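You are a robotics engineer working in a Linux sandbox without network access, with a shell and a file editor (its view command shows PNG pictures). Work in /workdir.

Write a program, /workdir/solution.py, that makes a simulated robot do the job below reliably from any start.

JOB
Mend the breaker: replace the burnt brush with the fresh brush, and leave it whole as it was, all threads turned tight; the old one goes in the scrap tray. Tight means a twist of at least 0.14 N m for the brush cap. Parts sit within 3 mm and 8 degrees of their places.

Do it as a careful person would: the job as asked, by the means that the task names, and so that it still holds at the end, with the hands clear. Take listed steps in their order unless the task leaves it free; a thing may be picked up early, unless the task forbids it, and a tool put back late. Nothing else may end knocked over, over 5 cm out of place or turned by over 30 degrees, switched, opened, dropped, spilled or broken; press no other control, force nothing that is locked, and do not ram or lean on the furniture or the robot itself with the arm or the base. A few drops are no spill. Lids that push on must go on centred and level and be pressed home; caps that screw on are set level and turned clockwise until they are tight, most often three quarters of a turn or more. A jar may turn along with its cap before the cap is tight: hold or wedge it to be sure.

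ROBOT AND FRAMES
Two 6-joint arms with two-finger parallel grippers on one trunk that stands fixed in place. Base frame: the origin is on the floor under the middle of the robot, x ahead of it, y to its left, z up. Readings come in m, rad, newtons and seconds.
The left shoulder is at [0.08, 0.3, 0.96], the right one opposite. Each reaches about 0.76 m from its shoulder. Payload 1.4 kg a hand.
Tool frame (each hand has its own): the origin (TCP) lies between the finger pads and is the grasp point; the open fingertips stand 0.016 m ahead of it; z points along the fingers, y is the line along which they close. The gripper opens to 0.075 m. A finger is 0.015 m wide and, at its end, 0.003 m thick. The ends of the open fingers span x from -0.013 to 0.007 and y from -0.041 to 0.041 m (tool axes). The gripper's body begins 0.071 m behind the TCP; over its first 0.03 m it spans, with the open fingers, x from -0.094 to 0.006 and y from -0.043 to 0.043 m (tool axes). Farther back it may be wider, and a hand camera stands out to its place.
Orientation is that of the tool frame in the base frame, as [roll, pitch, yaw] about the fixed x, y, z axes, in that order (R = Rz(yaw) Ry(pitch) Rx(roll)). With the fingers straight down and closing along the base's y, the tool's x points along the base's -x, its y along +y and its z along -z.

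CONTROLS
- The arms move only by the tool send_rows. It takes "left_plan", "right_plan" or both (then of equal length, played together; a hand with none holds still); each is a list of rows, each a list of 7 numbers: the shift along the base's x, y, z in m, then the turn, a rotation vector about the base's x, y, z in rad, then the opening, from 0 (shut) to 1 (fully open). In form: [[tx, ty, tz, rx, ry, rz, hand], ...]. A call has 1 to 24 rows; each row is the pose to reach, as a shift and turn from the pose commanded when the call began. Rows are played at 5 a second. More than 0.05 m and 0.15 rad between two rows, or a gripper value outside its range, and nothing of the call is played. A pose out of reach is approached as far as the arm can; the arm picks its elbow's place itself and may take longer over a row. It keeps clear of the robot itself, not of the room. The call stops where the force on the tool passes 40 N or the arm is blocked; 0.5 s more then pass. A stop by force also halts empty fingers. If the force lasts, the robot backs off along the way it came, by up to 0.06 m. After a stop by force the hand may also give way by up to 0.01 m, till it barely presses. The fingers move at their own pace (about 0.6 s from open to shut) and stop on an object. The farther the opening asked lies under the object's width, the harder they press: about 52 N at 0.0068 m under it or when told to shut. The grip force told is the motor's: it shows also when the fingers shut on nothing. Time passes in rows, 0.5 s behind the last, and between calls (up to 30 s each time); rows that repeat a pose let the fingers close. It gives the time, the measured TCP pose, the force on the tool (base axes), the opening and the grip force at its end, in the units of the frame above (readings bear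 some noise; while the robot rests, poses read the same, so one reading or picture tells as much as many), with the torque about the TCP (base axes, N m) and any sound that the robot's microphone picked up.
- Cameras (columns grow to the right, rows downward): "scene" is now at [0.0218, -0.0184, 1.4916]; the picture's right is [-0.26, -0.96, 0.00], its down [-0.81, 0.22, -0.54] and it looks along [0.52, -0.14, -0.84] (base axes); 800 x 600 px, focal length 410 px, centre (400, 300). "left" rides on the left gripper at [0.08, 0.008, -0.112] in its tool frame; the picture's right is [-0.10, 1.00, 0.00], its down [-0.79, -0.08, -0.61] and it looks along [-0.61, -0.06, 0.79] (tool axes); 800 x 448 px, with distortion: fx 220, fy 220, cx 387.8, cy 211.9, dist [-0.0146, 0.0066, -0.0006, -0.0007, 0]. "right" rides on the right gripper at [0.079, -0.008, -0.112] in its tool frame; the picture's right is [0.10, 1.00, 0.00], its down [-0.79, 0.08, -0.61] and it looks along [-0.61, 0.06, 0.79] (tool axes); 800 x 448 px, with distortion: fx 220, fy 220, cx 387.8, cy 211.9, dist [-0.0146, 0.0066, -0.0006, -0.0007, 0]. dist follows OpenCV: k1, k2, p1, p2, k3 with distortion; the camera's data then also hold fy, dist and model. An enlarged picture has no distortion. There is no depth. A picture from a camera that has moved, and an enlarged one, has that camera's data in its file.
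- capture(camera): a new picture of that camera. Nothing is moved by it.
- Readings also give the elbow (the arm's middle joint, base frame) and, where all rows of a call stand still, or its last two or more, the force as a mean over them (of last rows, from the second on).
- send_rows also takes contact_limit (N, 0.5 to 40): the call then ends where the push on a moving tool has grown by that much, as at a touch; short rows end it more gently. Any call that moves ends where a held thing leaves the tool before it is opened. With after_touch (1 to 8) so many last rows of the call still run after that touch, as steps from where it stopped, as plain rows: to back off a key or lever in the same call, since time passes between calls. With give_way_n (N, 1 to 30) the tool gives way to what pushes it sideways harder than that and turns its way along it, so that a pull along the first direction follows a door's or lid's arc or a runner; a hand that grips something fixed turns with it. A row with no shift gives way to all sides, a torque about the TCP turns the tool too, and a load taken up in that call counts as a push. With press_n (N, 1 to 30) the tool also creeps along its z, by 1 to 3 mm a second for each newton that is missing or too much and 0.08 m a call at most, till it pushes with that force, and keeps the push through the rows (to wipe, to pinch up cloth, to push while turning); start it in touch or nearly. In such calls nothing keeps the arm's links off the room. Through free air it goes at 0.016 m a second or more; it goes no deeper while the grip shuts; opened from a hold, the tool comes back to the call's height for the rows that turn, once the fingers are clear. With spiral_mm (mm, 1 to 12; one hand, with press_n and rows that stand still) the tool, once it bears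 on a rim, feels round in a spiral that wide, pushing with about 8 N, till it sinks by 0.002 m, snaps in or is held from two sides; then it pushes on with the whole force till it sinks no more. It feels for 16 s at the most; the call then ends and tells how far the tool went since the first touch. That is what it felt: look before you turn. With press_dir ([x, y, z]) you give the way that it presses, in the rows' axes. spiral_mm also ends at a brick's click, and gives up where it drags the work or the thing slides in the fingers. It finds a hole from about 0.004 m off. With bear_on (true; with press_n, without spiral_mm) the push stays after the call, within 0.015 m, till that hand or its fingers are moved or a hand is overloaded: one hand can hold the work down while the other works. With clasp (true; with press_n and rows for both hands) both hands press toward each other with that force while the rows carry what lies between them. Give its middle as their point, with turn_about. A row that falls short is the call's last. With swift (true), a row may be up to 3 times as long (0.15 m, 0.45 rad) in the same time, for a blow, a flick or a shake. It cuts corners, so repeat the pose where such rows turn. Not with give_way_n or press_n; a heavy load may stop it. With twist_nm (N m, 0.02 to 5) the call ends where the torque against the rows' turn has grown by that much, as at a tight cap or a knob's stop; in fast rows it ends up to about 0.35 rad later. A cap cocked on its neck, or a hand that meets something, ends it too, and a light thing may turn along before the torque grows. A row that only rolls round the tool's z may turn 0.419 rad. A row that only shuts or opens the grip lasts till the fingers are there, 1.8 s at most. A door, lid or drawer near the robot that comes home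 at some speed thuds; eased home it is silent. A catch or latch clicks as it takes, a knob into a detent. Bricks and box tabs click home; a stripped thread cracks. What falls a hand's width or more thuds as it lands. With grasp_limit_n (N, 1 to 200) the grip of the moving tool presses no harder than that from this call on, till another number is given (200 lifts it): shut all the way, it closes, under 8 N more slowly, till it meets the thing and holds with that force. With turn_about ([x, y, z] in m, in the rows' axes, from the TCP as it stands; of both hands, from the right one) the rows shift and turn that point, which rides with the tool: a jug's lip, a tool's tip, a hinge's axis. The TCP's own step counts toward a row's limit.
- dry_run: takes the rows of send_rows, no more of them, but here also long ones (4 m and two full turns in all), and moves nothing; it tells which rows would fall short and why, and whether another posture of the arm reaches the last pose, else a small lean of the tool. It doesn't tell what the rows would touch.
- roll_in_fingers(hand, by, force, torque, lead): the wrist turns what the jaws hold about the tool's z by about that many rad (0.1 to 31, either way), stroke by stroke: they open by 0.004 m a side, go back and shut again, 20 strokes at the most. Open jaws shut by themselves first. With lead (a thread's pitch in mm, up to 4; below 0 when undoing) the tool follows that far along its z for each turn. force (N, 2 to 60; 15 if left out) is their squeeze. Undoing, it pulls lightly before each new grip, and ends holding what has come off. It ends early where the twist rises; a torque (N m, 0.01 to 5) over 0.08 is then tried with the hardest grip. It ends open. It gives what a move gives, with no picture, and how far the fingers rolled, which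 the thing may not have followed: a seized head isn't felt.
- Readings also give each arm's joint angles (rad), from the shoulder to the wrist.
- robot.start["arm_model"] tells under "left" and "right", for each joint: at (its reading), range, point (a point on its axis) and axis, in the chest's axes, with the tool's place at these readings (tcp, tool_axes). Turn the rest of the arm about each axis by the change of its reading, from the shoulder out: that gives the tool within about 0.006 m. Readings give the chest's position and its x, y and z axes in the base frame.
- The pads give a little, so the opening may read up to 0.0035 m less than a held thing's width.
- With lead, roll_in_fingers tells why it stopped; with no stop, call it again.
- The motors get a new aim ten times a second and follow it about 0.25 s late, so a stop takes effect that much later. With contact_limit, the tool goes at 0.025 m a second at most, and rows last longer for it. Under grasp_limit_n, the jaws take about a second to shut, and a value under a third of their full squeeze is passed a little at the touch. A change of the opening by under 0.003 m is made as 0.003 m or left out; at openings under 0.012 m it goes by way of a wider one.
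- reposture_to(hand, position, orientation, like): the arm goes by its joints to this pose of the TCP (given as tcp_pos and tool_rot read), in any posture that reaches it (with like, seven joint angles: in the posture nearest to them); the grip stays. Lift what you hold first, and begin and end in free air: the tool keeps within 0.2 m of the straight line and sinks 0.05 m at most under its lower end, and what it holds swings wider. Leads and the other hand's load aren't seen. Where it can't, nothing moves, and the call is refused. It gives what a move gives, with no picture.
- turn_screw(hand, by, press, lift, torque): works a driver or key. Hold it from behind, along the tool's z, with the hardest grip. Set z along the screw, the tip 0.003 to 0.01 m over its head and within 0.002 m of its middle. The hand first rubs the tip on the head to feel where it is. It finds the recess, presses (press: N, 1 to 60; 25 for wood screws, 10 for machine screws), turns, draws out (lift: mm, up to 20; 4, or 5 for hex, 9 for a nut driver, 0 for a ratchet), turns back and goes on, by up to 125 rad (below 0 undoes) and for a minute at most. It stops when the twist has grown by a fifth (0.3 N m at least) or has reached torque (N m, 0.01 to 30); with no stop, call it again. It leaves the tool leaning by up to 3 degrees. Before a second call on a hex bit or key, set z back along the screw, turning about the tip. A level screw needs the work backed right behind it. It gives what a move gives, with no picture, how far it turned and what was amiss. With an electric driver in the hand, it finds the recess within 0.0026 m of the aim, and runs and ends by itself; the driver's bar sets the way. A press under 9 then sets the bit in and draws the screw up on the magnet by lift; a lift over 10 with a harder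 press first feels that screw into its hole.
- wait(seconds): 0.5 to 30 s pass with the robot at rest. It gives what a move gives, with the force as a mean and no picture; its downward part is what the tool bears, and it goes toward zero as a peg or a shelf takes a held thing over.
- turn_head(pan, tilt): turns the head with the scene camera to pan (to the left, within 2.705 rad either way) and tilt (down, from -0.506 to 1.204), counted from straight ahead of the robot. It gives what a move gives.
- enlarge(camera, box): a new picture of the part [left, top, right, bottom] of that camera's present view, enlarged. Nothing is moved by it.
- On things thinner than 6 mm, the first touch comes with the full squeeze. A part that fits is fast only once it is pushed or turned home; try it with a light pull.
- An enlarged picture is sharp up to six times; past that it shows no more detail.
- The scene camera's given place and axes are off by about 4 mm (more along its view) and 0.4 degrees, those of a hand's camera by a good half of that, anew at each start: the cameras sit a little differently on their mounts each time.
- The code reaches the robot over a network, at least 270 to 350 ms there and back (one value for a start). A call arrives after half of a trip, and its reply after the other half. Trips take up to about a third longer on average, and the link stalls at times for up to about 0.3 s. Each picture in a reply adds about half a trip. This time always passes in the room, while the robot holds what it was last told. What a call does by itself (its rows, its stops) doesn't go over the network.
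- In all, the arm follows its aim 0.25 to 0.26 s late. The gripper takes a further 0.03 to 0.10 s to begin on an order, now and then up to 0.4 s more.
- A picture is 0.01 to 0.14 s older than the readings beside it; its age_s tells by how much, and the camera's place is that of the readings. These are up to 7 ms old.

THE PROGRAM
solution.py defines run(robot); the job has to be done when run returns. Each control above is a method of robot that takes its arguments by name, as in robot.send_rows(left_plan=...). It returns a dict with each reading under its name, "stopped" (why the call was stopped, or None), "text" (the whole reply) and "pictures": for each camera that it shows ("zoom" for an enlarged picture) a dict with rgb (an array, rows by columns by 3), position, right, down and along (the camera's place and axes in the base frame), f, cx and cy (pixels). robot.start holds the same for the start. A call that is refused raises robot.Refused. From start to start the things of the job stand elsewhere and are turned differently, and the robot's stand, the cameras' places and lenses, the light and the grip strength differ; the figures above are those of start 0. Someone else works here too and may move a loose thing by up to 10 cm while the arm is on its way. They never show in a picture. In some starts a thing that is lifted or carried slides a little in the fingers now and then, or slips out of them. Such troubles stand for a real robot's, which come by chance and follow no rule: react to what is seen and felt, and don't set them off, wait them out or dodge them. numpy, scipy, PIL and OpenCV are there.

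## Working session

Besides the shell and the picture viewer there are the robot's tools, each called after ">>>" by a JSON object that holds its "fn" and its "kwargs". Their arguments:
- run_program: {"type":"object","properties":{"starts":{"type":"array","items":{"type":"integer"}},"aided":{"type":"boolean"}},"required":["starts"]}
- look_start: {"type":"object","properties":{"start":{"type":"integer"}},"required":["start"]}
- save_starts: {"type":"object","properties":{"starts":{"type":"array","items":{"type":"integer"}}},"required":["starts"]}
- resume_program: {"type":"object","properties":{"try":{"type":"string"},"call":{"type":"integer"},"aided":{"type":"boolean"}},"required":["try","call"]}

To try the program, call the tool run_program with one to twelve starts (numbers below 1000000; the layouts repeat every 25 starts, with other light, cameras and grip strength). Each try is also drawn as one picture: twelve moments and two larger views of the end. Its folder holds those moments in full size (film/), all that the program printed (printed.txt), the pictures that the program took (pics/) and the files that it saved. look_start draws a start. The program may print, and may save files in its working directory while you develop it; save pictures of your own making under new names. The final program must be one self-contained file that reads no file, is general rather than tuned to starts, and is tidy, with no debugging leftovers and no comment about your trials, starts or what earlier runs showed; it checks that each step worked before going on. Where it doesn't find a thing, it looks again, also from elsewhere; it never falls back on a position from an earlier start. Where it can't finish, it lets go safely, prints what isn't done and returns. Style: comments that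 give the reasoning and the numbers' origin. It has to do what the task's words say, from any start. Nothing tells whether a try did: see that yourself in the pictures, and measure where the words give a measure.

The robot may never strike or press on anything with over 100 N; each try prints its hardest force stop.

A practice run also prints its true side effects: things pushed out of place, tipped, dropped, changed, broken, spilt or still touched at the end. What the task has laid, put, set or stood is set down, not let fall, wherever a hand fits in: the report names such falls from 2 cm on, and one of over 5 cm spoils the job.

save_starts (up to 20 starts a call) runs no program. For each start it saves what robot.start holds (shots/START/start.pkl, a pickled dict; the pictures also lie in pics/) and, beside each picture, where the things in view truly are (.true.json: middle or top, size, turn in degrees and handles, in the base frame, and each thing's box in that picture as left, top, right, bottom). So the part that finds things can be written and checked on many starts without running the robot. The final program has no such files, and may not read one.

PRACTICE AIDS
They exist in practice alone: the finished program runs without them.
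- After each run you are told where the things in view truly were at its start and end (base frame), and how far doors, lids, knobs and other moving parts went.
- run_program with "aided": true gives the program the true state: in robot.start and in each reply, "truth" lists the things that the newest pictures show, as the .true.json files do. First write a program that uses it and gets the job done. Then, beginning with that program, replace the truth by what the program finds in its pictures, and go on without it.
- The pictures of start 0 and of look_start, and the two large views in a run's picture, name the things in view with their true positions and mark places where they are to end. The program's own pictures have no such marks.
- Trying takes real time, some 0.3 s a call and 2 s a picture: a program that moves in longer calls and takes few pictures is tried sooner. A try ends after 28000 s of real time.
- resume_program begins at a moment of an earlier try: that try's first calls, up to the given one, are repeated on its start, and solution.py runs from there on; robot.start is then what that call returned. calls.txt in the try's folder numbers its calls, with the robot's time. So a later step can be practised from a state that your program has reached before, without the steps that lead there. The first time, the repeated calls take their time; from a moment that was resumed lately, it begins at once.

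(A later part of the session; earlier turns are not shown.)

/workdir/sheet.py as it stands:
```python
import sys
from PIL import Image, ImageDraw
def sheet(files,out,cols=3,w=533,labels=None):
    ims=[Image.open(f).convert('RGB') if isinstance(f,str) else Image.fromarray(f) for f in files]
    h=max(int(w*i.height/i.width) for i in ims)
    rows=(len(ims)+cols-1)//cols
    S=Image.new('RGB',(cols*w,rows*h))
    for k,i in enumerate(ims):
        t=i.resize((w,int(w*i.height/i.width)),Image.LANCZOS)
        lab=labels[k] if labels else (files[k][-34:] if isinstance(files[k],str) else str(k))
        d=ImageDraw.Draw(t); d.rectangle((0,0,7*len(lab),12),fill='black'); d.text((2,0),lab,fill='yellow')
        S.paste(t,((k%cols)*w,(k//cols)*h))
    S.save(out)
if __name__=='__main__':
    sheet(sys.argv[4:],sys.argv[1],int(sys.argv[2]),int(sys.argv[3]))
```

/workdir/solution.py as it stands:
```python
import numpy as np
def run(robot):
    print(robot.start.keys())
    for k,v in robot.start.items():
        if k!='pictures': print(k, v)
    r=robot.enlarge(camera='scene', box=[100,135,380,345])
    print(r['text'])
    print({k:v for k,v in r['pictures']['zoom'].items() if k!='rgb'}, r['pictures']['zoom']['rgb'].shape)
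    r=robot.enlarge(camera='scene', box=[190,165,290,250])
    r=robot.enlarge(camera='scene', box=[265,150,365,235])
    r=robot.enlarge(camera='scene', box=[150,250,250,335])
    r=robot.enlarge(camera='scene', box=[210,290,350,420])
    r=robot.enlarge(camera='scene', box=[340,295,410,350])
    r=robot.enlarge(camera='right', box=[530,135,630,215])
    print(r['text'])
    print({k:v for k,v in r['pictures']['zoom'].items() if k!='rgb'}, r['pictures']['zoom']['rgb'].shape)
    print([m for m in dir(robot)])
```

View /workdir/v/a.png

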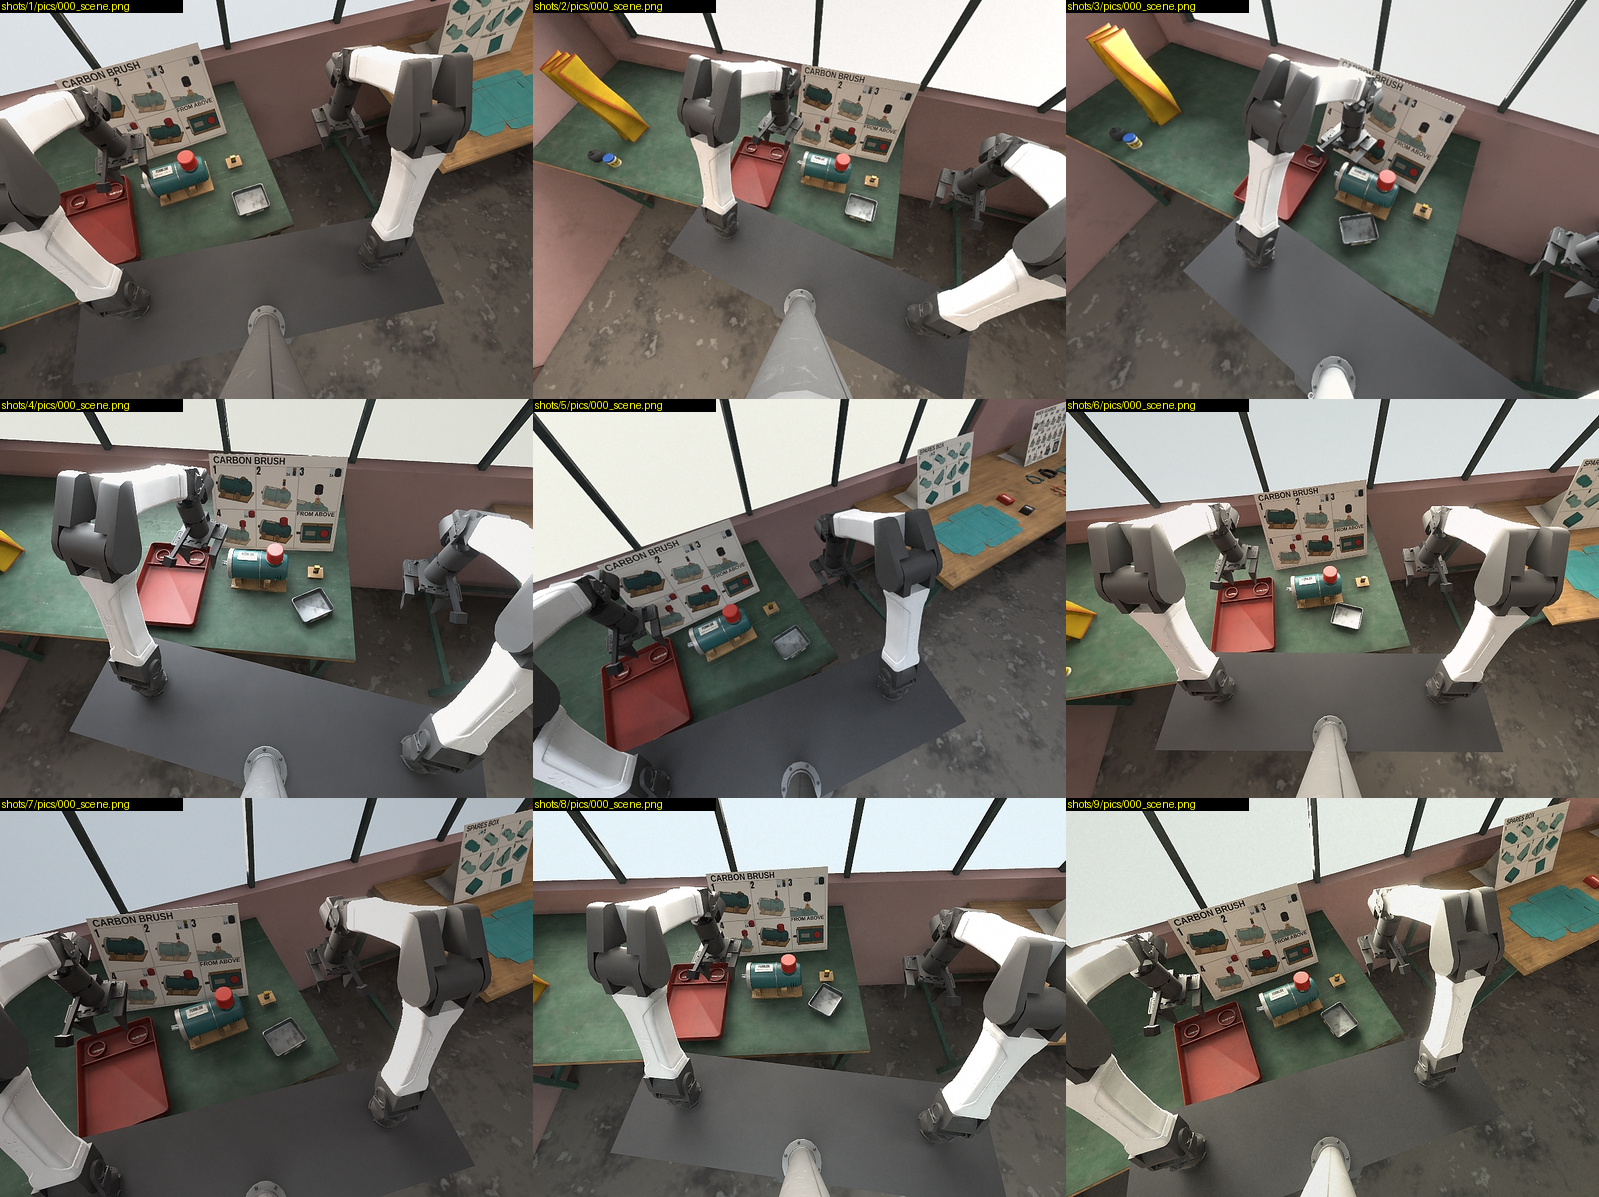

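View /workdir/v/b.png

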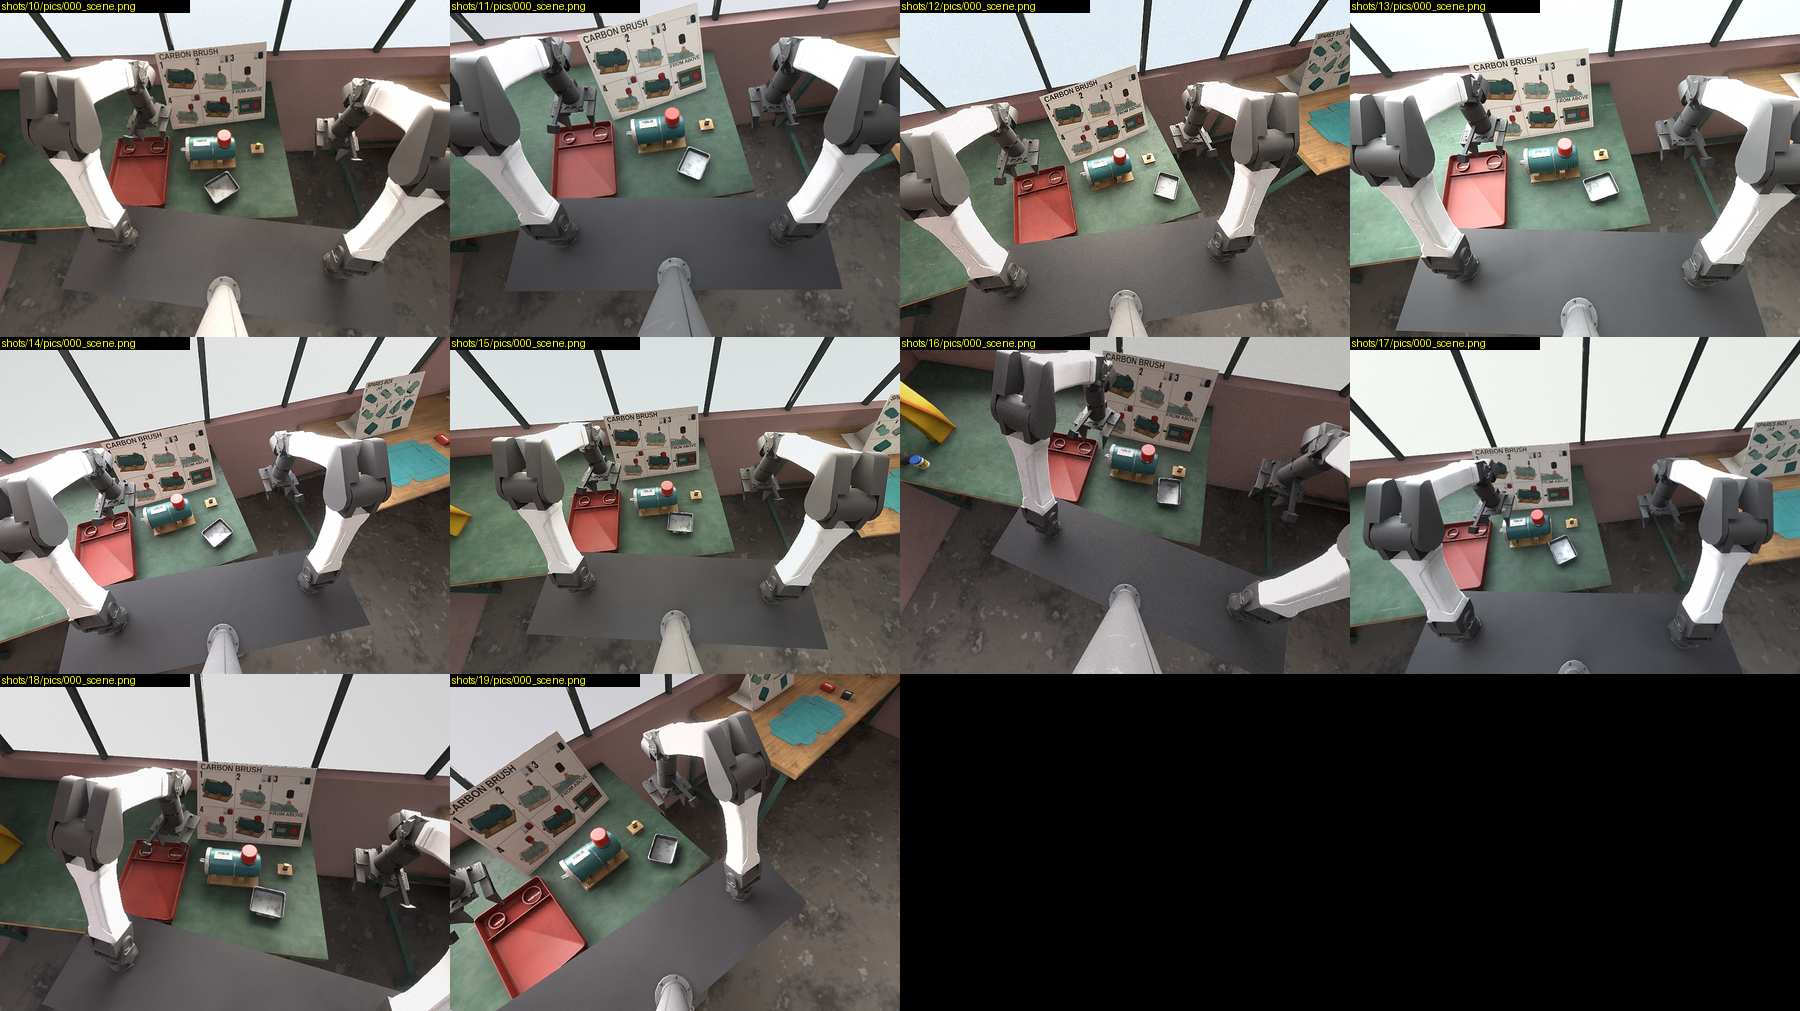

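```bash
cd /workdir; cat > kin.py <<'E'
import numpy as np, pickle
from scipy.spatial.transform import Rotation as Rot
from scipy.optimize import least_squares
class Arm:
    def __init__(s, start, side):
        m=start['arm_model'][side]; s.m=m
        s.idx=[0,1,3,4,5,6]
        s.q0=np.array(m['at'])[s.idx]; s.rng=np.array(m['range'])[s.idx]
        s.P=np.array(m['point'])[s.idx]+np.array(start['chest position']); s.A=np.array(m['axis'])[s.idx]
        s.A/=np.linalg.norm(s.A,axis=1)[:,None]
        s.p0=np.array(m['tcp'])+np.array(start['chest position']); s.R0=Rot.from_matrix(np.array(m['tool_axes']).T).as_matrix()
    def fk(s,q,jac=False):
        R=np.eye(3); t=np.zeros(3); ax=[];pt=[]
        for i in range(6):
            ax.append(R@s.A[i]); pt.append(R@s.P[i]+t)
            Ri=Rot.from_rotvec(s.A[i]*(q[i]-s.q0[i])).as_matrix()
            t=t+R@(s.P[i]-Ri@s.P[i]); R=R@Ri
        p=R@s.p0+t
        if jac:
            J=np.array([np.r_[np.cross(a,p-b),a] for a,b in zip(ax,pt)]).T
            return p,R@s.R0,J,np.array(pt)
        return p,R@s.R0
    def ik(s,p,R,q=None):
        q=s.q0.copy() if q is None else q.copy()
        for it in range(60):
            pp,RR,J,_=s.fk(q,True)
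            e=np.r_[p-pp,0.2*Rot.from_matrix(R@RR.T).as_rotvec()]
            J=J*np.array([1,1,1,.2,.2,.2])[:,None]
            if np.linalg.norm(e)<1e-5: break
            d=np.linalg.solve(J.T@J+1e-4*np.eye(6),J.T@e)
            d*=min(1,0.4/np.abs(d).max())
            q=np.clip(q+d,s.rng[:,0],s.rng[:,1])
        return q,np.linalg.norm(e)
DOWN=np.diag([-1.,1,-1])
def tool(yaw,lean=0,side=0):
    return Rot.from_euler('z',yaw,degrees=True).as_matrix()@Rot.from_euler('y',-lean,degrees=True).as_matrix()@Rot.from_euler('x',side,degrees=True).as_matrix()@DOWN
if __name__=='__main__':
    np.set_printoptions(precision=2,suppress=True,linewidth=200)
    st=pickle.load(open('shots/0/start.pkl','rb'))
    arms={k:Arm(st,k) for k in('left','right')}
    for c in [(0.393,0.055),(0.443,0.155),(0.443,0.105),(0.443,0.055),(0.493,0.105),(0.443,0.005),(0.443,-0.045)]:
        for k,a in arms.items():
            for z in (0.87,0.91):
                ok=[y for y in range(-180,181,15) if a.ik(np.array([*c,z]),tool(y))[1]<2e-4]
                print('cap',c,k,z,ok)
        for k,a in arms.items():
            ok=[l for l in range(-10,61,5) if a.ik(np.array([*c,0.90]),tool(9,l))[1]<2e-4]
            f=np.array([c[0]+0.042,c[1]-0.135,0.83])
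            ok2=[l for l in range(-10,61,5) if a.ik(f,tool(9,l))[1]<2e-4]
            print('  brush lean holder',k,ok[:1],ok[-1:],'stand',ok2[:1],ok2[-1:])
E
python3 kin.py
```

```text
cap (0.393, 0.055) left 0.87 [-150, -135, -120, -105, -90, -75, -60, -45, -30, -15, 0, 15, 30, 45, 60, 75]
cap (0.393, 0.055) left 0.91 [-150, -135, -120, -105, -90, -75, -60, -45, -30, -15, 0, 15, 30, 45, 60, 75]
cap (0.393, 0.055) right 0.87 [-75, -60, -45, -30, -15, 105, 120, 135, 150, 165]
cap (0.393, 0.055) right 0.91 [-75, -60, -45, 135, 150, 165]
  brush lean holder left [-10] [60] stand [15] [60]
  brush lean holder right [10] [60] stand [-10] [60]
cap (0.443, 0.155) left 0.87 [-135, -120, -105, -90, -75, -60, -45, -30, -15, 0, 15, 30, 45, 60, 75, 90]
cap (0.443, 0.155) left 0.91 [-135, -120, -105, -90, -75, -60, -45, -30, -15, 0, 15, 30, 45, 60, 75, 90]
cap (0.443, 0.155) right 0.87 []
cap (0.443, 0.155) right 0.91 []
  brush lean holder left [-5] [60] stand [10] [60]
  brush lean holder right [40] [60] stand [15] [60]
cap (0.443, 0.105) left 0.87 [-150, -135, -120, -105, -90, -75, -60, -45, -30, -15, 0, 15, 30, 45, 60, 75, 90]
cap (0.443, 0.105) left 0.91 [-150, -135, -120, -105, -90, -75, -60, -45, -30, -15, 0, 15, 30, 45, 60, 75, 90]
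cap (0.443, 0.105) right 0.87 []
cap (0.443, 0.105) right 0.91 []
  brush lean holder left [-5] [60] stand [20] [60]
  brush lean holder right [30] [60] stand [10] [60]
cap (0.443, 0.055) left 0.87 [-150, -135, -120, -105, -90, -75, -60, -45, -30, -15, 0, 15, 30, 45, 60, 75, 90]
cap (0.443, 0.055) left 0.91 [-150, -135, -120, -105, -90, -75, 15, 30, 45, 60, 75, 90]
cap (0.443, 0.055) right 0.87 [-75, 150, 165]
cap (0.443, 0.055) right 0.91 []
  brush lean holder left [0] [60] stand [30] [60]
  brush lean holder right [20] [60] stand [0] [60]
cap (0.493, 0.105) left 0.87 [-135, -120, -105, -90, -75, -60, 15, 30, 45, 60, 75, 90]
cap (0.493, 0.105) left 0.91 [-135, -120, -105, 60, 75, 90]
cap (0.493, 0.105) right 0.87 []
cap (0.493, 0.105) right 0.91 []
  brush lean holder left [5] [60] stand [30] [60]
  brush lean holder right [35] [60] stand [20] [60]
cap (0.443, 0.005) left 0.87 [-150, -135, -120, -105, -90, 15, 30, 45, 60, 75]
cap (0.443, 0.005) left 0.91 [-150, -135, -120, 45, 60, 75]
cap (0.443, 0.005) right 0.87 [-75, -60, -45, -30, 105, 120, 135, 150]
cap (0.443, 0.005) right 0.91 [-75, -60, 135, 150]
  brush lean holder left [5] [60] stand [45] [60]
  brush lean holder right [10] [60] stand [-5] [60]
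cap (0.443, -0.045) left 0.87 [-150, 60, 75]
cap (0.443, -0.045) left 0.91 []
cap (0.443, -0.045) right 0.87 [-75, -60, -45, -30, -15, 0, 15, 30, 45, 60, 75, 90, 105, 120, 135, 150]
cap (0.443, -0.045) right 0.91 [-75, -60, -45, -30, -15, 90, 105, 120, 135, 150]
  brush lean holder left [20] [60] stand [] []
  brush lean holder right [5] [60] stand [-5] [60]
```

```bash
cd /workdir; cat > lib0.py <<'E'
import numpy as np, pickle, time
from scipy.spatial.transform import Rotation as Rot
np.set_printoptions(precision=4,suppress=True,linewidth=200)
DOWN=np.diag([-1.,1,-1])
def tool(yaw,lean=0,side=0):
    return Rot.from_euler('z',yaw,degrees=True).as_matrix()@Rot.from_euler('y',-lean,degrees=True).as_matrix()@Rot.from_euler('x',side,degrees=True).as_matrix()@DOWN
def rv(R): return Rot.from_matrix(R).as_rotvec()
LOG=[]
class Hand:
    def __init__(s,robot,side):
        s.r=robot; s.side=side; s.take(robot.start); s.g=min(1,s.w/0.075)
    def take(s,r):
        k=s.side
        s.last=r
        s.p=np.array(r[k+'_tcp_pos']); s.R=Rot.from_euler('xyz',r[k+'_tool_rot']).as_matrix()
        s.F=np.array(r[k+'_wrist_force']); s.T=np.array(r[k+'_wrist_torque']); s.w=r[k+'_gripper_width']; s.q=np.array(r[k+'_joint angles']); s.ff=r[k+'_finger_force']
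        return r
    def rows(s,rows,**kw):
        r=s.r.send_rows(**{s.side+'_plan':[[float(x) for x in w] for w in rows]},**kw)
        s.take(r); s.g=rows[-1][6]
        if r['stopped']: print('  STOP',r['stopped'])
        return r
    def by(s,d,w=(0,0,0),g=None,v=0.03,va=0.12,hold=0,**kw):
        d=np.array(d,float); w=np.array(w,float); g=s.g if g is None else g
        n=max(1,int(np.ceil(max(np.linalg.norm(d)/v,np.linalg.norm(w)/va))))
        m=int(np.ceil(n/(24-hold))); n=int(np.ceil(n/m))
        for j in range(m):
            r=s.rows([[*(d*(i+1)/n/m),*(w*(i+1)/n/m),g] for i in range(n)]+[[*(d/m),*(w/m),g]]*hold,**kw)
            if r['stopped']: break
        return r
    def to(s,p,R,n=1,**kw):
        for i in range(n):
            r=s.by(np.array(p)-s.p,rv(R@s.R.T),**kw)
            print(f'  to: err mm {1000*(s.p-p).round(4)} deg {np.degrees(rv(s.R@R.T)).round(2)} F {s.F} T {s.T} w {s.w}')
        return r
    def show(s,tag=''):
        print(f'{tag} t={s.last["clock"]} p={s.p} rot={np.degrees(rv(s.R@DOWN.T)).round(2)} F={s.F} T={s.T} w={s.w} ff={s.ff} q={s.q}')
def truth(r,name):
    for t in r.get('truth',[]):
        if t['name']==name: return t
def proj(cam,P):
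    d=np.array(P)-cam['position']
    return np.array([cam['cx']+cam['f']*(d@cam['right'])/(d@cam['along']),cam['cy']+cam['f']*(d@cam['down'])/(d@cam['along'])])
def zoom(robot,camname,cam,P,half):
    u,v=proj(cam,P); h=half*(0.75 if camname=='scene' else 0.56)
    return robot.enlarge(camera=camname,box=[int(u-half),int(v-h),int(u+half),int(v+h)])
E
cat > body.py <<'E'
def run(robot):
    import os
    print(os.getcwd(), os.listdir('.'))
    L=Hand(robot,'left')
    c=np.array(truth(robot.start,'brush cover')['centre'])
    t=time.time()
    r=L.by([0,0,0.05]); print(r['text'], list(r['pictures']), time.time()-t)
    tgt=c+[0,0,0.07]
    L.to(tgt,tool(9,10),n=5)
    t=time.time()
    r=robot.capture(camera='left'); print(r.keys(), r['text'], time.time()-t)
    for ax in range(3):
        for sg in (1,-1):
            for i in range(8):
                d=np.zeros(3); d[ax]=0.001*sg
                L.by(d); L.show(f'ax{ax} {sg}')
    robot.capture(camera='scene')
E
cat lib0.py body.py > solution.py
```

```text
(no output)
```

>>> {"fn": "run_program", "kwargs": {"starts": [0], "aided": true}}

```text
start 0: the program ran to its end; ended at 57 s after 56 calls; force stops 0; side effects: none; picture: runs/003_start0/film.png
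truly, at the start (base frame, m): fresh brush middle [0.435, -0.08, 0.765], turned -81.0 degrees; brush cover middle [0.393, 0.055, 0.866], turned -81.0 degrees; scrap top [0.288, -0.063, 0.744], turned -75.0 degrees; red tray middle [0.276, 0.376, 0.758], turned -81.0 degrees; scrap tray middle [0.288, -0.063, 0.754], turned -75.0 degrees; brush leaflet middle [0.622, 0.11, 0.873], turned -85.0 degrees
truly, at the end (base frame, m): fresh brush middle [0.435, -0.08, 0.765], turned -81.0 degrees; brush cover middle [0.393, 0.055, 0.866], turned -81.0 degrees; scrap top [0.288, -0.063, 0.744], turned -75.0 degrees; scrap tray middle [0.288, -0.063, 0.754], turned -75.0 degrees; brush leaflet middle [0.622, 0.11, 0.873], turned -85.0 degrees; red tray middle [0.276, 0.376, 0.758], turned -81.0 degrees
[0.607 0.572 0.    1.264 1.19  1.693 0.763]
ax2 1 t=42.4 p=[0.3921 0.0566 0.9319] rot=[ 1.27 -9.51  9.34] F=[-1.4  0.8 -0.5] T=[ 0.01 -0.02 -0.05] w=0.075 ff=0.0 q=[0.609 0.572 0.    1.258 1.196 1.693 0.764]
ax2 1 t=43.4 p=[0.3921 0.0564 0.9331] rot=[ 1.27 -9.51  9.34] F=[-1.4  1.2 -1.2] T=[-0.01  0.   -0.01] w=0.075 ff=0.1 q=[0.609 0.574 0.    1.253 1.201 1.693 0.764]
ax2 1 t=44.4 p=[0.3922 0.0564 0.9331] rot=[ 1.27 -9.51  9.34] F=[-1.1  0.3 -0.3] T=[-0.04 -0.04  0.01] w=0.075 ff=0.1 q=[0.609 0.574 0.    1.253 1.201 1.693 0.764]
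ax2 1 t=45.4 p=[0.3917 0.0567 0.9332] rot=[ 1.26 -9.45  9.34] F=[-0.3  0.9  0.2] T=[-0.02 -0.02  0.01] w=0.075 ff=0.2 q=[0.609 0.572 0.    1.253 1.203 1.693 0.764]
ax2 1 t=46.4 p=[0.3911 0.0567 0.9337] rot=[ 1.38 -9.44  9.34] F=[-0.7  1.1 -0.9] T=[-0.05 -0.07 -0.02] w=0.075 ff=0.1 q=[0.609 0.574 0.    1.25  1.206 1.693 0.766]
ax2 1 t=47.4 p=[0.3919 0.0562 0.9353] rot=[ 1.26 -9.45  9.34] F=[-1.1  1.1 -0.3] T=[-0.03 -0.03 -0.02] w=0.075 ff=0.1 q=[0.609 0.574 0.    1.243 1.211 1.693 0.766]
ax2 1 t=48.4 p=[0.3928 0.0564 0.9372] rot=[ 1.22 -9.51  9.44] F=[-0.1  0.6  0.1] T=[-0.02 -0.03 -0.01] w=0.075 ff=0.0 q=[0.607 0.574 0.    1.236 1.215 1.693 0.766]
ax2 -1 t=49.4 p=[0.3919 0.0559 0.9373] rot=[ 1.21 -9.51  9.33] F=[-0.9  0.7 -0.8] T=[ 0.01  0.   -0.01] w=0.075 ff=0.0 q=[0.609 0.574 0.    1.236 1.216 1.693 0.766]
ax2 -1 t=50.4 p=[0.3915 0.0554 0.9373] rot=[ 1.21 -9.51  9.33] F=[0.  0.1 0.4] T=[-0.01 -0.04  0.01] w=0.075 ff=0.2 q=[0.611 0.574 0.    1.236 1.216 1.693 0.768]
ax2 -1 t=51.4 p=[0.3918 0.0552 0.9371] rot=[ 1.21 -9.51  9.33] F=[ 0.3  0.5 -0.2] T=[ 0.01  0.03 -0.01] w=0.075 ff=0.1 q=[0.611 0.574 0.    1.236 1.216 1.693 0.768]
ax2 -1 t=52.4 p=[0.3919 0.0555 0.937 ] rot=[ 1.22 -9.51  9.44] F=[1.2 0.6 1.4] T=[ 0.02  0.01 -0.01] w=0.075 ff=0.0 q=[0.611 0.572 0.    1.237 1.215 1.693 0.768]
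ax2 -1 t=53.4 p=[0.3922 0.0553 0.9369] rot=[ 1.23 -9.63  9.44] F=[-0.1 -1.3  0.6] T=[-0.03  0.04 -0.01] w=0.075 ff=0.0 q=[0.611 0.574 0.    1.237 1.215 1.693 0.768]
ax2 -1 t=54.4 p=[0.3919 0.055  0.9362] rot=[ 1.22 -9.63  9.33] F=[ 0.7 -0.6  0.3] T=[0.01 0.   0.02] w=0.075 ff=0.1 q=[0.611 0.572 0.    1.241 1.21  1.693 0.768]
ax2 -1 t=55.5 p=[0.3917 0.0551 0.9343] rot=[ 1.21 -9.51  9.33] F=[0.1 0.  0.6] T=[ 0.04  0.04 -0.02] w=0.075 ff=0.0 q=[0.611 0.574 0.    1.248 1.206 1.693 0.768]
ax2 -1 t=56.5 p=[0.3922 0.055  0.9338] rot=[ 1.05 -9.64  9.37] F=[ 0.  -0.6  0.3] T=[ 0.04  0.03 -0.01] w=0.075 ff=0.2 q=[0.611 0.572 0.    1.25  1.201 1.693 0.768]
```

```bash
cd /workdir; d=$(ls -d runs/* | tail -1); cat $d/printed.txt; ls $d/pics | head -20; ls $d/pics | wc -l
```

```text
/workdir/runs/003_start0 ['.link', 'solution.py', 'printed.txt', 'pics']
clock: 1.1
left_tcp_pos: [0.3913, 0.2958, 0.9323]
left_tool_rot: [-3.131, -0.033, 3.126]
left_wrist_force: [-1.1, 0.1, -1.0]
left_wrist_torque: [-0.01, -0.01, 0.0]
left_gripper_width: 0.075
left_finger_force: 0.1
left_joint angles: [0.009, 0.44, 0.0, 1.484, 1.251, 1.56, -0.007]
left_elbow: [0.1919, 0.2991, 1.1991]
right_tcp_pos: [0.3925, -0.3032, 0.8852]
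right_tool_rot: [-3.135, -0.014, -3.14]
right_wrist_force: [0.0, 0.1, 0.3]
right_wrist_torque: [-0.01, 0.01, 0.02]
right_gripper_width: 0.075
right_finger_force: 0.0
right_joint angles: [-0.005, 0.463, 0.0, 1.635, 1.058, 1.578, -0.007]
right_elbow: [0.1982, -0.3011, 1.196]
left joints allow a turn about the tool's z of: [2.094, -2.094]
chest position: [0.0, 0.0001, 0.9599]
chest axes: [[1.0, 0.0, 0.0], [0.0, 1.0, 0.0], [0.0, 0.0, 1.0]]
head pan, tilt: [-0.267, 1.0] [] 0.29546022415161133
  to: err mm [2.4 1.7 7.4] deg [-0.35 -0.89 -0.  ] F [-3.4  2.  -1.1] T [-0.01 -0.01 -0.04] w 0.075
  to: err mm [1.2 0.8 4.4] deg [-0.12 -0.51 -0.06] F [ 0.3 -0.1  0.6] T [ 0.03  0.03 -0.04] w 0.075
  to: err mm [ 0.  -0.4  1. ] deg [ 0.1  -0.07 -0.07] F [-0.2  1.   0. ] T [0.   0.01 0.01] w 0.075
  to: err mm [-1.  -0.3 -1.1] deg [ 0.2   0.01 -0.05] F [0.5 0.1 0.6] T [0.02 0.01 0.01] w 0.075
  to: err mm [-0.8 -0.3 -1.2] deg [0.19 0.12 0.12] F [-0.6  0.2 -0.3] T [0.02 0.02 0.01] w 0.075
dict_keys(['stopped', 'text', 'taken', 'truth', 'pictures']) taken 0.7006247043609619
ax0 1 t=9.2 p=[0.3928 0.0553 0.9341] rot=[ 1.05 -9.76  9.2 ] F=[-0.4  0.7 -0.3] T=[ 0.    0.   -0.03] w=0.075 ff=0.0 q=[0.609 0.572 0.    1.25  1.199 1.693 0.764]
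ax0 1 t=10.2 p=[0.3928 0.0552 0.9337] rot=[ 1.05 -9.76  9.2 ] F=[-0.3  0.5 -0.2] T=[ 0.02  0.02 -0.02] w=0.075 ff=0.1 q=[0.611 0.574 0.    1.25  1.199 1.693 0.764]
ax0 1 t=11.2 p=[0.3934 0.0551 0.9318] rot=[ 1.26 -9.51  9.22] F=[-0.5  0.7 -0.5] T=[0.   0.02 0.01] w=0.075 ff=0.1 q=[0.609 0.581 0.    1.246 1.199 1.693 0.764]
ax0 1 t=12.2 p=[0.3941 0.0549 0.9316] rot=[ 1.26 -9.51  9.22] F=[-2.2  0.9 -1. ] T=[-0.01 -0.02 -0.02] w=0.075 ff=0.0 q=[0.609 0.585 0.    1.241 1.201 1.693 0.764]
ax0 1 t=13.2 p=[0.3947 0.0551 0.9312] rot=[ 1.27 -9.51  9.34] F=[-1.8  1.3 -0.8] T=[ 0.01 -0.01 -0.02] w=0.075 ff=0.1 q=[0.607 0.586 0.    1.239 1.201 1.693 0.764]
ax0 1 t=14.2 p=[0.3968 0.0536 0.9318] rot=[ 1.12 -9.75  9.32] F=[-2.4  1.  -0.7] T=[ 0.02 -0.04  0.  ] w=0.075 ff=0.0 q=[0.607 0.593 0.    1.227 1.203 1.693 0.764]
ax0 1 t=15.2 p=[0.3973 0.0533 0.9316] rot=[ 1.12 -9.75  9.32] F=[-1.4  0.9 -1.3] T=[ 0.01 -0.03  0.01] w=0.075 ff=0.1 q=[0.607 0.595 0.    1.223 1.203 1.693 0.764]
ax0 1 t=16.2 p=[0.398  0.0531 0.9312] rot=[ 1.12 -9.75  9.32] F=[-2.9  1.4 -0.7] T=[ 0.   -0.02 -0.03] w=0.075 ff=0.1 q=[0.607 0.599 0.    1.22  1.203 1.693 0.764]
ax0 -1 t=17.2 p=[0.3979 0.0532 0.9314] rot=[ 1.12 -9.75  9.38] F=[-2.4  1.  -0.7] T=[ 0.   -0.03  0.  ] w=0.075 ff=0.0 q=[0.607 0.599 0.    1.22  1.203 1.693 0.764]
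ax0 -1 t=18.2 p=[0.3979 0.0533 0.9313] rot=[ 1.12 -9.75  9.38] F=[-1.   0.6 -0.4] T=[0.   0.   0.03] w=0.075 ff=0.0 q=[0.607 0.597 0.    1.222 1.203 1.693 0.764]
ax0 -1 t=19.2 p=[0.3976 0.053  0.9312] rot=[ 1.12 -9.75  9.32] F=[-0.8  1.  -0.5] T=[0.   0.01 0.03] w=0.075 ff=0.2 q=[0.609 0.597 0.    1.223 1.203 1.693 0.764]
ax0 -1 t=20.2 p=[0.3973 0.0528 0.9314] rot=[ 1.12 -9.75  9.32] F=[ 3.  -1.9  0.4] T=[-0.01  0.    0.  ] w=0.075 ff=0.1 q=[0.609 0.595 0.    1.225 1.201 1.693 0.764]
ax0 -1 t=21.2 p=[0.3971 0.0527 0.9312] rot=[ 1.12 -9.75  9.32] F=[ 0.4 -0.9  1. ] T=[-0.02 -0.02  0.  ] w=0.075 ff=0.0 q=[0.609 0.595 0.    1.225 1.201 1.693 0.764]
ax0 -1 t=22.2 p=[0.3952 0.054  0.929 ] rot=[ 1.37 -9.44  9.23] F=[ 0.8 -0.9  1.2] T=[ 0.    0.   -0.05] w=0.075 ff=0.1 q=[0.609 0.595 0.    1.236 1.199 1.693 0.764]
ax0 -1 t=23.2 p=[0.3939 0.0548 0.9275] rot=[ 1.51 -9.2   9.13] F=[ 2.3 -0.8  0.5] T=[ 0.   -0.01 -0.04] w=0.075 ff=0.1 q=[0.609 0.593 0.    1.243 1.199 1.693 0.764]
ax0 -1 t=24.2 p=[0.3925 0.0551 0.9268] rot=[ 1.73 -9.01  9.15] F=[ 2.7 -2.1  0.6] T=[-0.02  0.    0.01] w=0.075 ff=0.0 q=[0.611 0.592 0.    1.248 1.199 1.693 0.764]
ax1 1 t=25.2 p=[0.3918 0.0561 0.927 ] rot=[ 1.73 -9.01  9.15] F=[ 2.9 -1.5 -0.1] T=[0.01 0.   0.02] w=0.075 ff=0.1 q=[0.611 0.588 0.    1.253 1.197 1.693 0.764]
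ax1 1 t=26.2 p=[0.3916 0.0567 0.9262] rot=[ 1.83 -8.89  9.16] F=[ 2.7 -1.3  0.5] T=[ 0.01  0.02 -0.01] w=0.075 ff=0.1 q=[0.609 0.588 0.    1.257 1.196 1.693 0.764]
ax1 1 t=27.2 p=[0.3915 0.0571 0.9266] rot=[ 1.84 -8.89  9.27] F=[ 1.9 -1.2 -0.1] T=[ 0.02  0.03 -0.02] w=0.075 ff=0.1 q=[0.609 0.586 0.    1.258 1.196 1.693 0.764]
ax1 1 t=28.2 p=[0.3918 0.0575 0.9267] rot=[ 1.84 -8.89  9.27] F=[ 2. -1.  0.] T=[-0.02  0.01  0.  ] w=0.075 ff=0.1 q=[0.607 0.586 0.    1.258 1.196 1.693 0.764]
ax1 1 t=29.2 p=[0.3913 0.0582 0.9266] rot=[ 1.74 -9.01  9.38] F=[ 3.  -2.   1.2] T=[0.02 0.03 0.02] w=0.075 ff=0.0 q=[0.606 0.581 0.    1.265 1.192 1.693 0.763]
ax1 1 t=30.2 p=[0.3905 0.0588 0.9261] rot=[ 1.74 -8.89  9.38] F=[ 1.9 -1.4  0.6] T=[ 0.02  0.06 -0.02] w=0.075 ff=0.1 q=[0.606 0.578 0.    1.274 1.189 1.693 0.763]
ax1 1 t=31.2 p=[0.3909 0.0592 0.9263] rot=[ 1.74 -8.89  9.38] F=[ 1.7  0.1 -0.4] T=[0.03 0.   0.04] w=0.075 ff=0.1 q=[0.604 0.578 0.    1.274 1.189 1.693 0.761]
ax1 1 t=32.2 p=[0.3906 0.0609 0.9266] rot=[ 1.74 -9.01  9.38] F=[ 2.6 -1.  -0.4] T=[0.02 0.03 0.  ] w=0.075 ff=0.0 q=[0.602 0.571 0.    1.281 1.185 1.693 0.759]
ax1 -1 t=33.2 p=[0.3907 0.0608 0.9266] rot=[ 1.74 -9.01  9.38] F=[ 0.1 -1.2 -1.2] T=[-0.01  0.02  0.02] w=0.075 ff=0.0 q=[0.602 0.572 0.    1.281 1.187 1.693 0.759]
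ax1 -1 t=34.2 p=[0.3906 0.0605 0.9267] rot=[ 1.74 -9.01  9.38] F=[-0.9  0.6 -1.2] T=[0.02 0.03 0.03] w=0.075 ff=0.1 q=[0.602 0.572 0.    1.279 1.187 1.693 0.759]
ax1 -1 t=35.2 p=[0.39   0.06   0.9269] rot=[ 1.74 -9.01  9.26] F=[-0.9  0.8 -0.8] T=[ 0.    0.01 -0.02] w=0.075 ff=0.0 q=[0.604 0.572 0.    1.279 1.187 1.693 0.759]
ax1 -1 t=36.2 p=[0.3908 0.0589 0.928 ] rot=[ 1.52 -9.2   9.24] F=[-1.2  0.6 -0.8] T=[ 0.02  0.01 -0.01] w=0.075 ff=0.1 q=[0.606 0.572 0.    1.274 1.189 1.693 0.761]
ax1 -1 t=37.2 p=[0.3907 0.0586 0.9281] rot=[ 1.51 -9.2   9.13] F=[-1.4  0.9  0. ] T=[-0.01  0.    0.01] w=0.075 ff=0.0 q=[0.606 0.572 0.    1.274 1.189 1.693 0.761]
ax1 -1 t=38.2 p=[0.3912 0.0579 0.9287] rot=[ 1.47 -9.32  9.24] F=[-1.5  1.6 -0.9] T=[ 0.03 -0.02 -0.05] w=0.075 ff=0.0 q=[0.607 0.572 0.    1.271 1.189 1.693 0.761]
ax1 -1 t=39.4 p=[0.3918 0.0574 0.9293] rot=[ 1.37 -9.44  9.23] F=[-0.9  1.2 -0.5] T=[ 0.02  0.   -0.02] w=0.075 ff=0.1 q=[0.607 0.572 0.    1.267 1.189 1.693 0.763]
ax1 -1 t=40.4 p=[0.3919 0.0574 0.9294] rot=[ 1.37 -9.44  9.23] F=[-1.5  1.3 -0.6] T=[-0.02  0.03 -0.01] w=0.075 ff=0.1 q=[0.607 0.572 0.    1.267 1.189 1.693 0.763]
ax2 1 t=41.4 p=[0.3924 0.0566 0.9304] rot=[ 1.27 -9.51  9.34] F=[-1.2  1.9 -0.6] T=[-0.01 -0.04 -0.01] w=0.075 ff=0.1 q=[0.607 0.572 0.    1.264 1.19  1.693 0.763]
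ax2 1 t=42.4 p=[0.3921 0.0566 0.9319] rot=[ 1.27 -9.51  9.34] F=[-1.4  0.8 -0.5] T=[ 0.01 -0.02 -0.05] w=0.075 ff=0.0 q=[0.609 0.572 0.    1.258 1.196 1.693 0.764]
ax2 1 t=43.4 p=[0.3921 0.0564 0.9331] rot=[ 1.27 -9.51  9.34] F=[-1.4  1.2 -1.2] T=[-0.01  0.   -0.01] w=0.075 ff=0.1 q=[0.609 0.574 0.    1.253 1.201 1.693 0.764]
ax2 1 t=44.4 p=[0.3922 0.0564 0.9331] rot=[ 1.27 -9.51  9.34] F=[-1.1  0.3 -0.3] T=[-0.04 -0.04  0.01] w=0.075 ff=0.1 q=[0.609 0.574 0.    1.253 1.201 1.693 0.764]
ax2 1 t=45.4 p=[0.3917 0.0567 0.9332] rot=[ 1.26 -9.45  9.34] F=[-0.3  0.9  0.2] T=[-0.02 -0.02  0.01] w=0.075 ff=0.2 q=[0.609 0.572 0.    1.253 1.203 1.693 0.764]
ax2 1 t=46.4 p=[0.3911 0.0567 0.9337] rot=[ 1.38 -9.44  9.34] F=[-0.7  1.1 -0.9] T=[-0.05 -0.07 -0.02] w=0.075 ff=0.1 q=[0.609 0.574 0.    1.25  1.206 1.693 0.766]
ax2 1 t=47.4 p=[0.3919 0.0562 0.9353] rot=[ 1.26 -9.45  9.34] F=[-1.1  1.1 -0.3] T=[-0.03 -0.03 -0.02] w=0.075 ff=0.1 q=[0.609 0.574 0.    1.243 1.211 1.693 0.766]
ax2 1 t=48.4 p=[0.3928 0.0564 0.9372] rot=[ 1.22 -9.51  9.44] F=[-0.1  0.6  0.1] T=[-0.02 -0.03 -0.01] w=0.075 ff=0.0 q=[0.607 0.574 0.    1.236 1.215 1.693 0.766]
ax2 -1 t=49.4 p=[0.3919 0.0559 0.9373] rot=[ 1.21 -9.51  9.33] F=[-0.9  0.7 -0.8] T=[ 0.01  0.   -0.01] w=0.075 ff=0.0 q=[0.609 0.574 0.    1.236 1.216 1.693 0.766]
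ax2 -1 t=50.4 p=[0.3915 0.0554 0.9373] rot=[ 1.21 -9.51  9.33] F=[0.  0.1 0.4] T=[-0.01 -0.04  0.01] w=0.075 ff=0.2 q=[0.611 0.574 0.    1.236 1.216 1.693 0.768]
ax2 -1 t=51.4 p=[0.3918 0.0552 0.9371] rot=[ 1.21 -9.51  9.33] F=[ 0.3  0.5 -0.2] T=[ 0.01  0.03 -0.01] w=0.075 ff=0.1 q=[0.611 0.574 0.    1.236 1.216 1.693 0.768]
ax2 -1 t=52.4 p=[0.3919 0.0555 0.937 ] rot=[ 1.22 -9.51  9.44] F=[1.2 0.6 1.4] T=[ 0.02  0.01 -0.01] w=0.075 ff=0.0 q=[0.611 0.572 0.    1.237 1.215 1.693 0.768]
ax2 -1 t=53.4 p=[0.3922 0.0553 0.9369] rot=[ 1.23 -9.63  9.44] F=[-0.1 -1.3  0.6] T=[-0.03  0.04 -0.01] w=0.075 ff=0.0 q=[0.611 0.574 0.    1.237 1.215 1.693 0.768]
ax2 -1 t=54.4 p=[0.3919 0.055  0.9362] rot=[ 1.22 -9.63  9.33] F=[ 0.7 -0.6  0.3] T=[0.01 0.   0.02] w=0.075 ff=0.1 q=[0.611 0.572 0.    1.241 1.21  1.693 0.768]
ax2 -1 t=55.5 p=[0.3917 0.0551 0.9343] rot=[ 1.21 -9.51  9.33] F=[0.1 0.  0.6] T=[ 0.04  0.04 -0.02] w=0.075 ff=0.0 q=[0.611 0.574 0.    1.248 1.206 1.693 0.768]
ax2 -1 t=56.5 p=[0.3922 0.055  0.9338] rot=[ 1.05 -9.64  9.37] F=[ 0.  -0.6  0.3] T=[ 0.04  0.03 -0.01] w=0.075 ff=0.2 q=[0.611 0.572 0.    1.25  1.201 1.693 0.768]
000_left.json
000_left.png
000_right.json
000_right.png
000_scene.json
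000_scene.png
008_left.json
008_left.png
066_scene.json
066_scene.png
10
```

View /workdir/runs/003_start0/pics/008_left.png

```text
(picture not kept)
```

View /workdir/runs/003_start0/pics/066_scene.png

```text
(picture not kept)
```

```bash
cd /workdir; cat > body.py <<'E'
def run(robot):
    L=Hand(robot,'left'); Rh=Hand(robot,'right')
    c=np.array(truth(robot.start,'brush cover')['centre']); f=np.array(truth(robot.start,'fresh brush')['centre'])
    sc=robot.start['pictures']['scene']
    out=[]
    def keep(tag,r): out.append((tag,r))
    L.by([0,0.05,0.08])
    keep('scene',zoom(robot,'scene',sc,c+[0,0.04,-0.07],85))
    keep('scene',zoom(robot,'scene',sc,f,66))
    for p,R in [(c+[0,0,0.06],tool(9,0)),(c+[0.0,0.03,0.08],tool(-60,0)),(c+[0,0.03,0.07],tool(70,0)),(c+[0,0.03,0.05],tool(9,35)),(c+[0.04,0.03,0.07],tool(-110,0))]:
        L.to(p,R,n=2)
        r=robot.capture(camera='left'); keep('left',(L.last,r))
        cam=r['pictures']['left']
        keep('leftz',zoom(robot,'left',cam,c+[0,0.04,-0.06],200))
    L.to(c+[-0.05,0.15,0.1],tool(9,0))
    L.to([0.39,0.35,0.95],tool(9,0))
    Rh.by([0,0,0.04])
    for p,R in [(f+[0,0,0.08],tool(9,0)),(f+[0,-0.03,0.08],tool(70,10)),(f+[0,0,0.05],tool(9,30))]:
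        Rh.to(p,R,n=2)
        r=robot.capture(camera='right'); keep('right',(Rh.last,r))
        cam=r['pictures']['right']
        keep('rightz',zoom(robot,'right',cam,f,80))
    pickle.dump(out,open('out.pkl','wb'))
E
cat lib0.py body.py > solution.py
```

```text
(no output)
```

>>> {"fn": "run_program", "kwargs": {"starts": [0], "aided": true}}

```text
start 0: the program crashed; ended at 24 s after 19 calls; force stops 0; side effects: none; picture: runs/004_start0/film.png
truly, at the start (base frame, m): fresh brush middle [0.435, -0.08, 0.765], turned -81.0 degrees; brush cover middle [0.393, 0.055, 0.866], turned -81.0 degrees; scrap top [0.288, -0.063, 0.744], turned -75.0 degrees; red tray middle [0.276, 0.376, 0.758], turned -81.0 degrees; scrap tray middle [0.288, -0.063, 0.754], turned -75.0 degrees; brush leaflet middle [0.622, 0.11, 0.873], turned -85.0 degrees
truly, at the end (base frame, m): fresh brush middle [0.435, -0.08, 0.765], turned -81.0 degrees; brush cover middle [0.393, 0.055, 0.866], turned -81.0 degrees; scrap top [0.288, -0.063, 0.744], turned -75.0 degrees; scrap tray middle [0.288, -0.063, 0.754], turned -75.0 degrees; brush leaflet middle [0.622, 0.11, 0.873], turned -85.0 degrees; red tray middle [0.276, 0.376, 0.758], turned -81.0 degrees
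  to: err mm [1.8 2.4 7.8] deg [-0.27 -1.09 -0.32] F [-5.   2.4 -1.5] T [-0.02 -0.02 -0.03] w 0.075
  to: err mm [0.9 0.9 4.4] deg [ 0.1  -0.51  0.2 ] F [0.  0.  0.5] T [ 0.03  0.03 -0.04] w 0.075
  to: err mm [  1.1  -0.7 -10.1] deg [0.85 0.13 0.72] F [ 2.9 -2.   1.1] T [-0.01  0.    0.03] w 0.075
  to: err mm [-1.5  1.4 -3.8] deg [ 0.59  0.58 -0.08] F [ 1.4 -0.6 -0.3] T [ 0.03  0.   -0.01] w 0.075
  to: err mm [-0.2 -3.4  5.3] deg [ 1.48  0.83 -1.37] F [ 1.7 -1.   1. ] T [ 0.01  0.01 -0.03] w 0.075
  to: err mm [ 0.3 -0.1 -0.8] deg [ 0.31 -0.33 -0.01] F [ 2.7 -1.8  0.3] T [ 0.02  0.03 -0.03] w 0.075
  to: err mm [1.1 0.8 1. ] deg [-1.61  1.11  0.68] F [ 1.4 -2.1  1.7] T [-0.01  0.06 -0.02] w 0.075
  to: err mm [0.  1.1 1. ] deg [ 0.2   0.14 -0.05] F [ 1.2 -0.1  0.1] T [-0.02  0.03  0.01] w 0.075
Traceback (most recent call last):
  File "solution.py", line 60, in run
    keep('leftz',zoom(robot,'left',cam,c+[0,0.04,-0.06],200))
                 ~~~~^^^^^^^^^^^^^^^^^^^^^^^^^^^^^^^^^^^^^^^
  File "solution.py", line 46, in zoom
    return robot.enlarge(camera=camname,box=[int(u-half),int(v-h),int(u+half),int(v+h)])
           ~~~~~~~~~~~~~^^^^^^^^^^^^^^^^^^^^^^^^^^^^^^^^^^^^^^^^^^^^^^^^^^^^^^^^^^^^^^^^
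Refused: -42 is not a number from 0 to 448
```

```bash
cd /workdir; d=$(ls -d runs/* | tail -1); ls $d $d/pics | grep -v json | tr '\n' ' '; python3 sheet.py v/a.png 2 800 $(ls $d/pics/*zoom.png | sed -n '3,10p')
```

```text
runs/004_start0: calls.txt film film.png pics printed.txt solution.py  runs/004_start0/pics: 000_left.png 000_right.png 000_scene.png 002_zoom.png 003_zoom.png 007_left.png 008_zoom.png 012_left.png 013_zoom.png 017_left.png 018_zoom.png 022_left.png 
```

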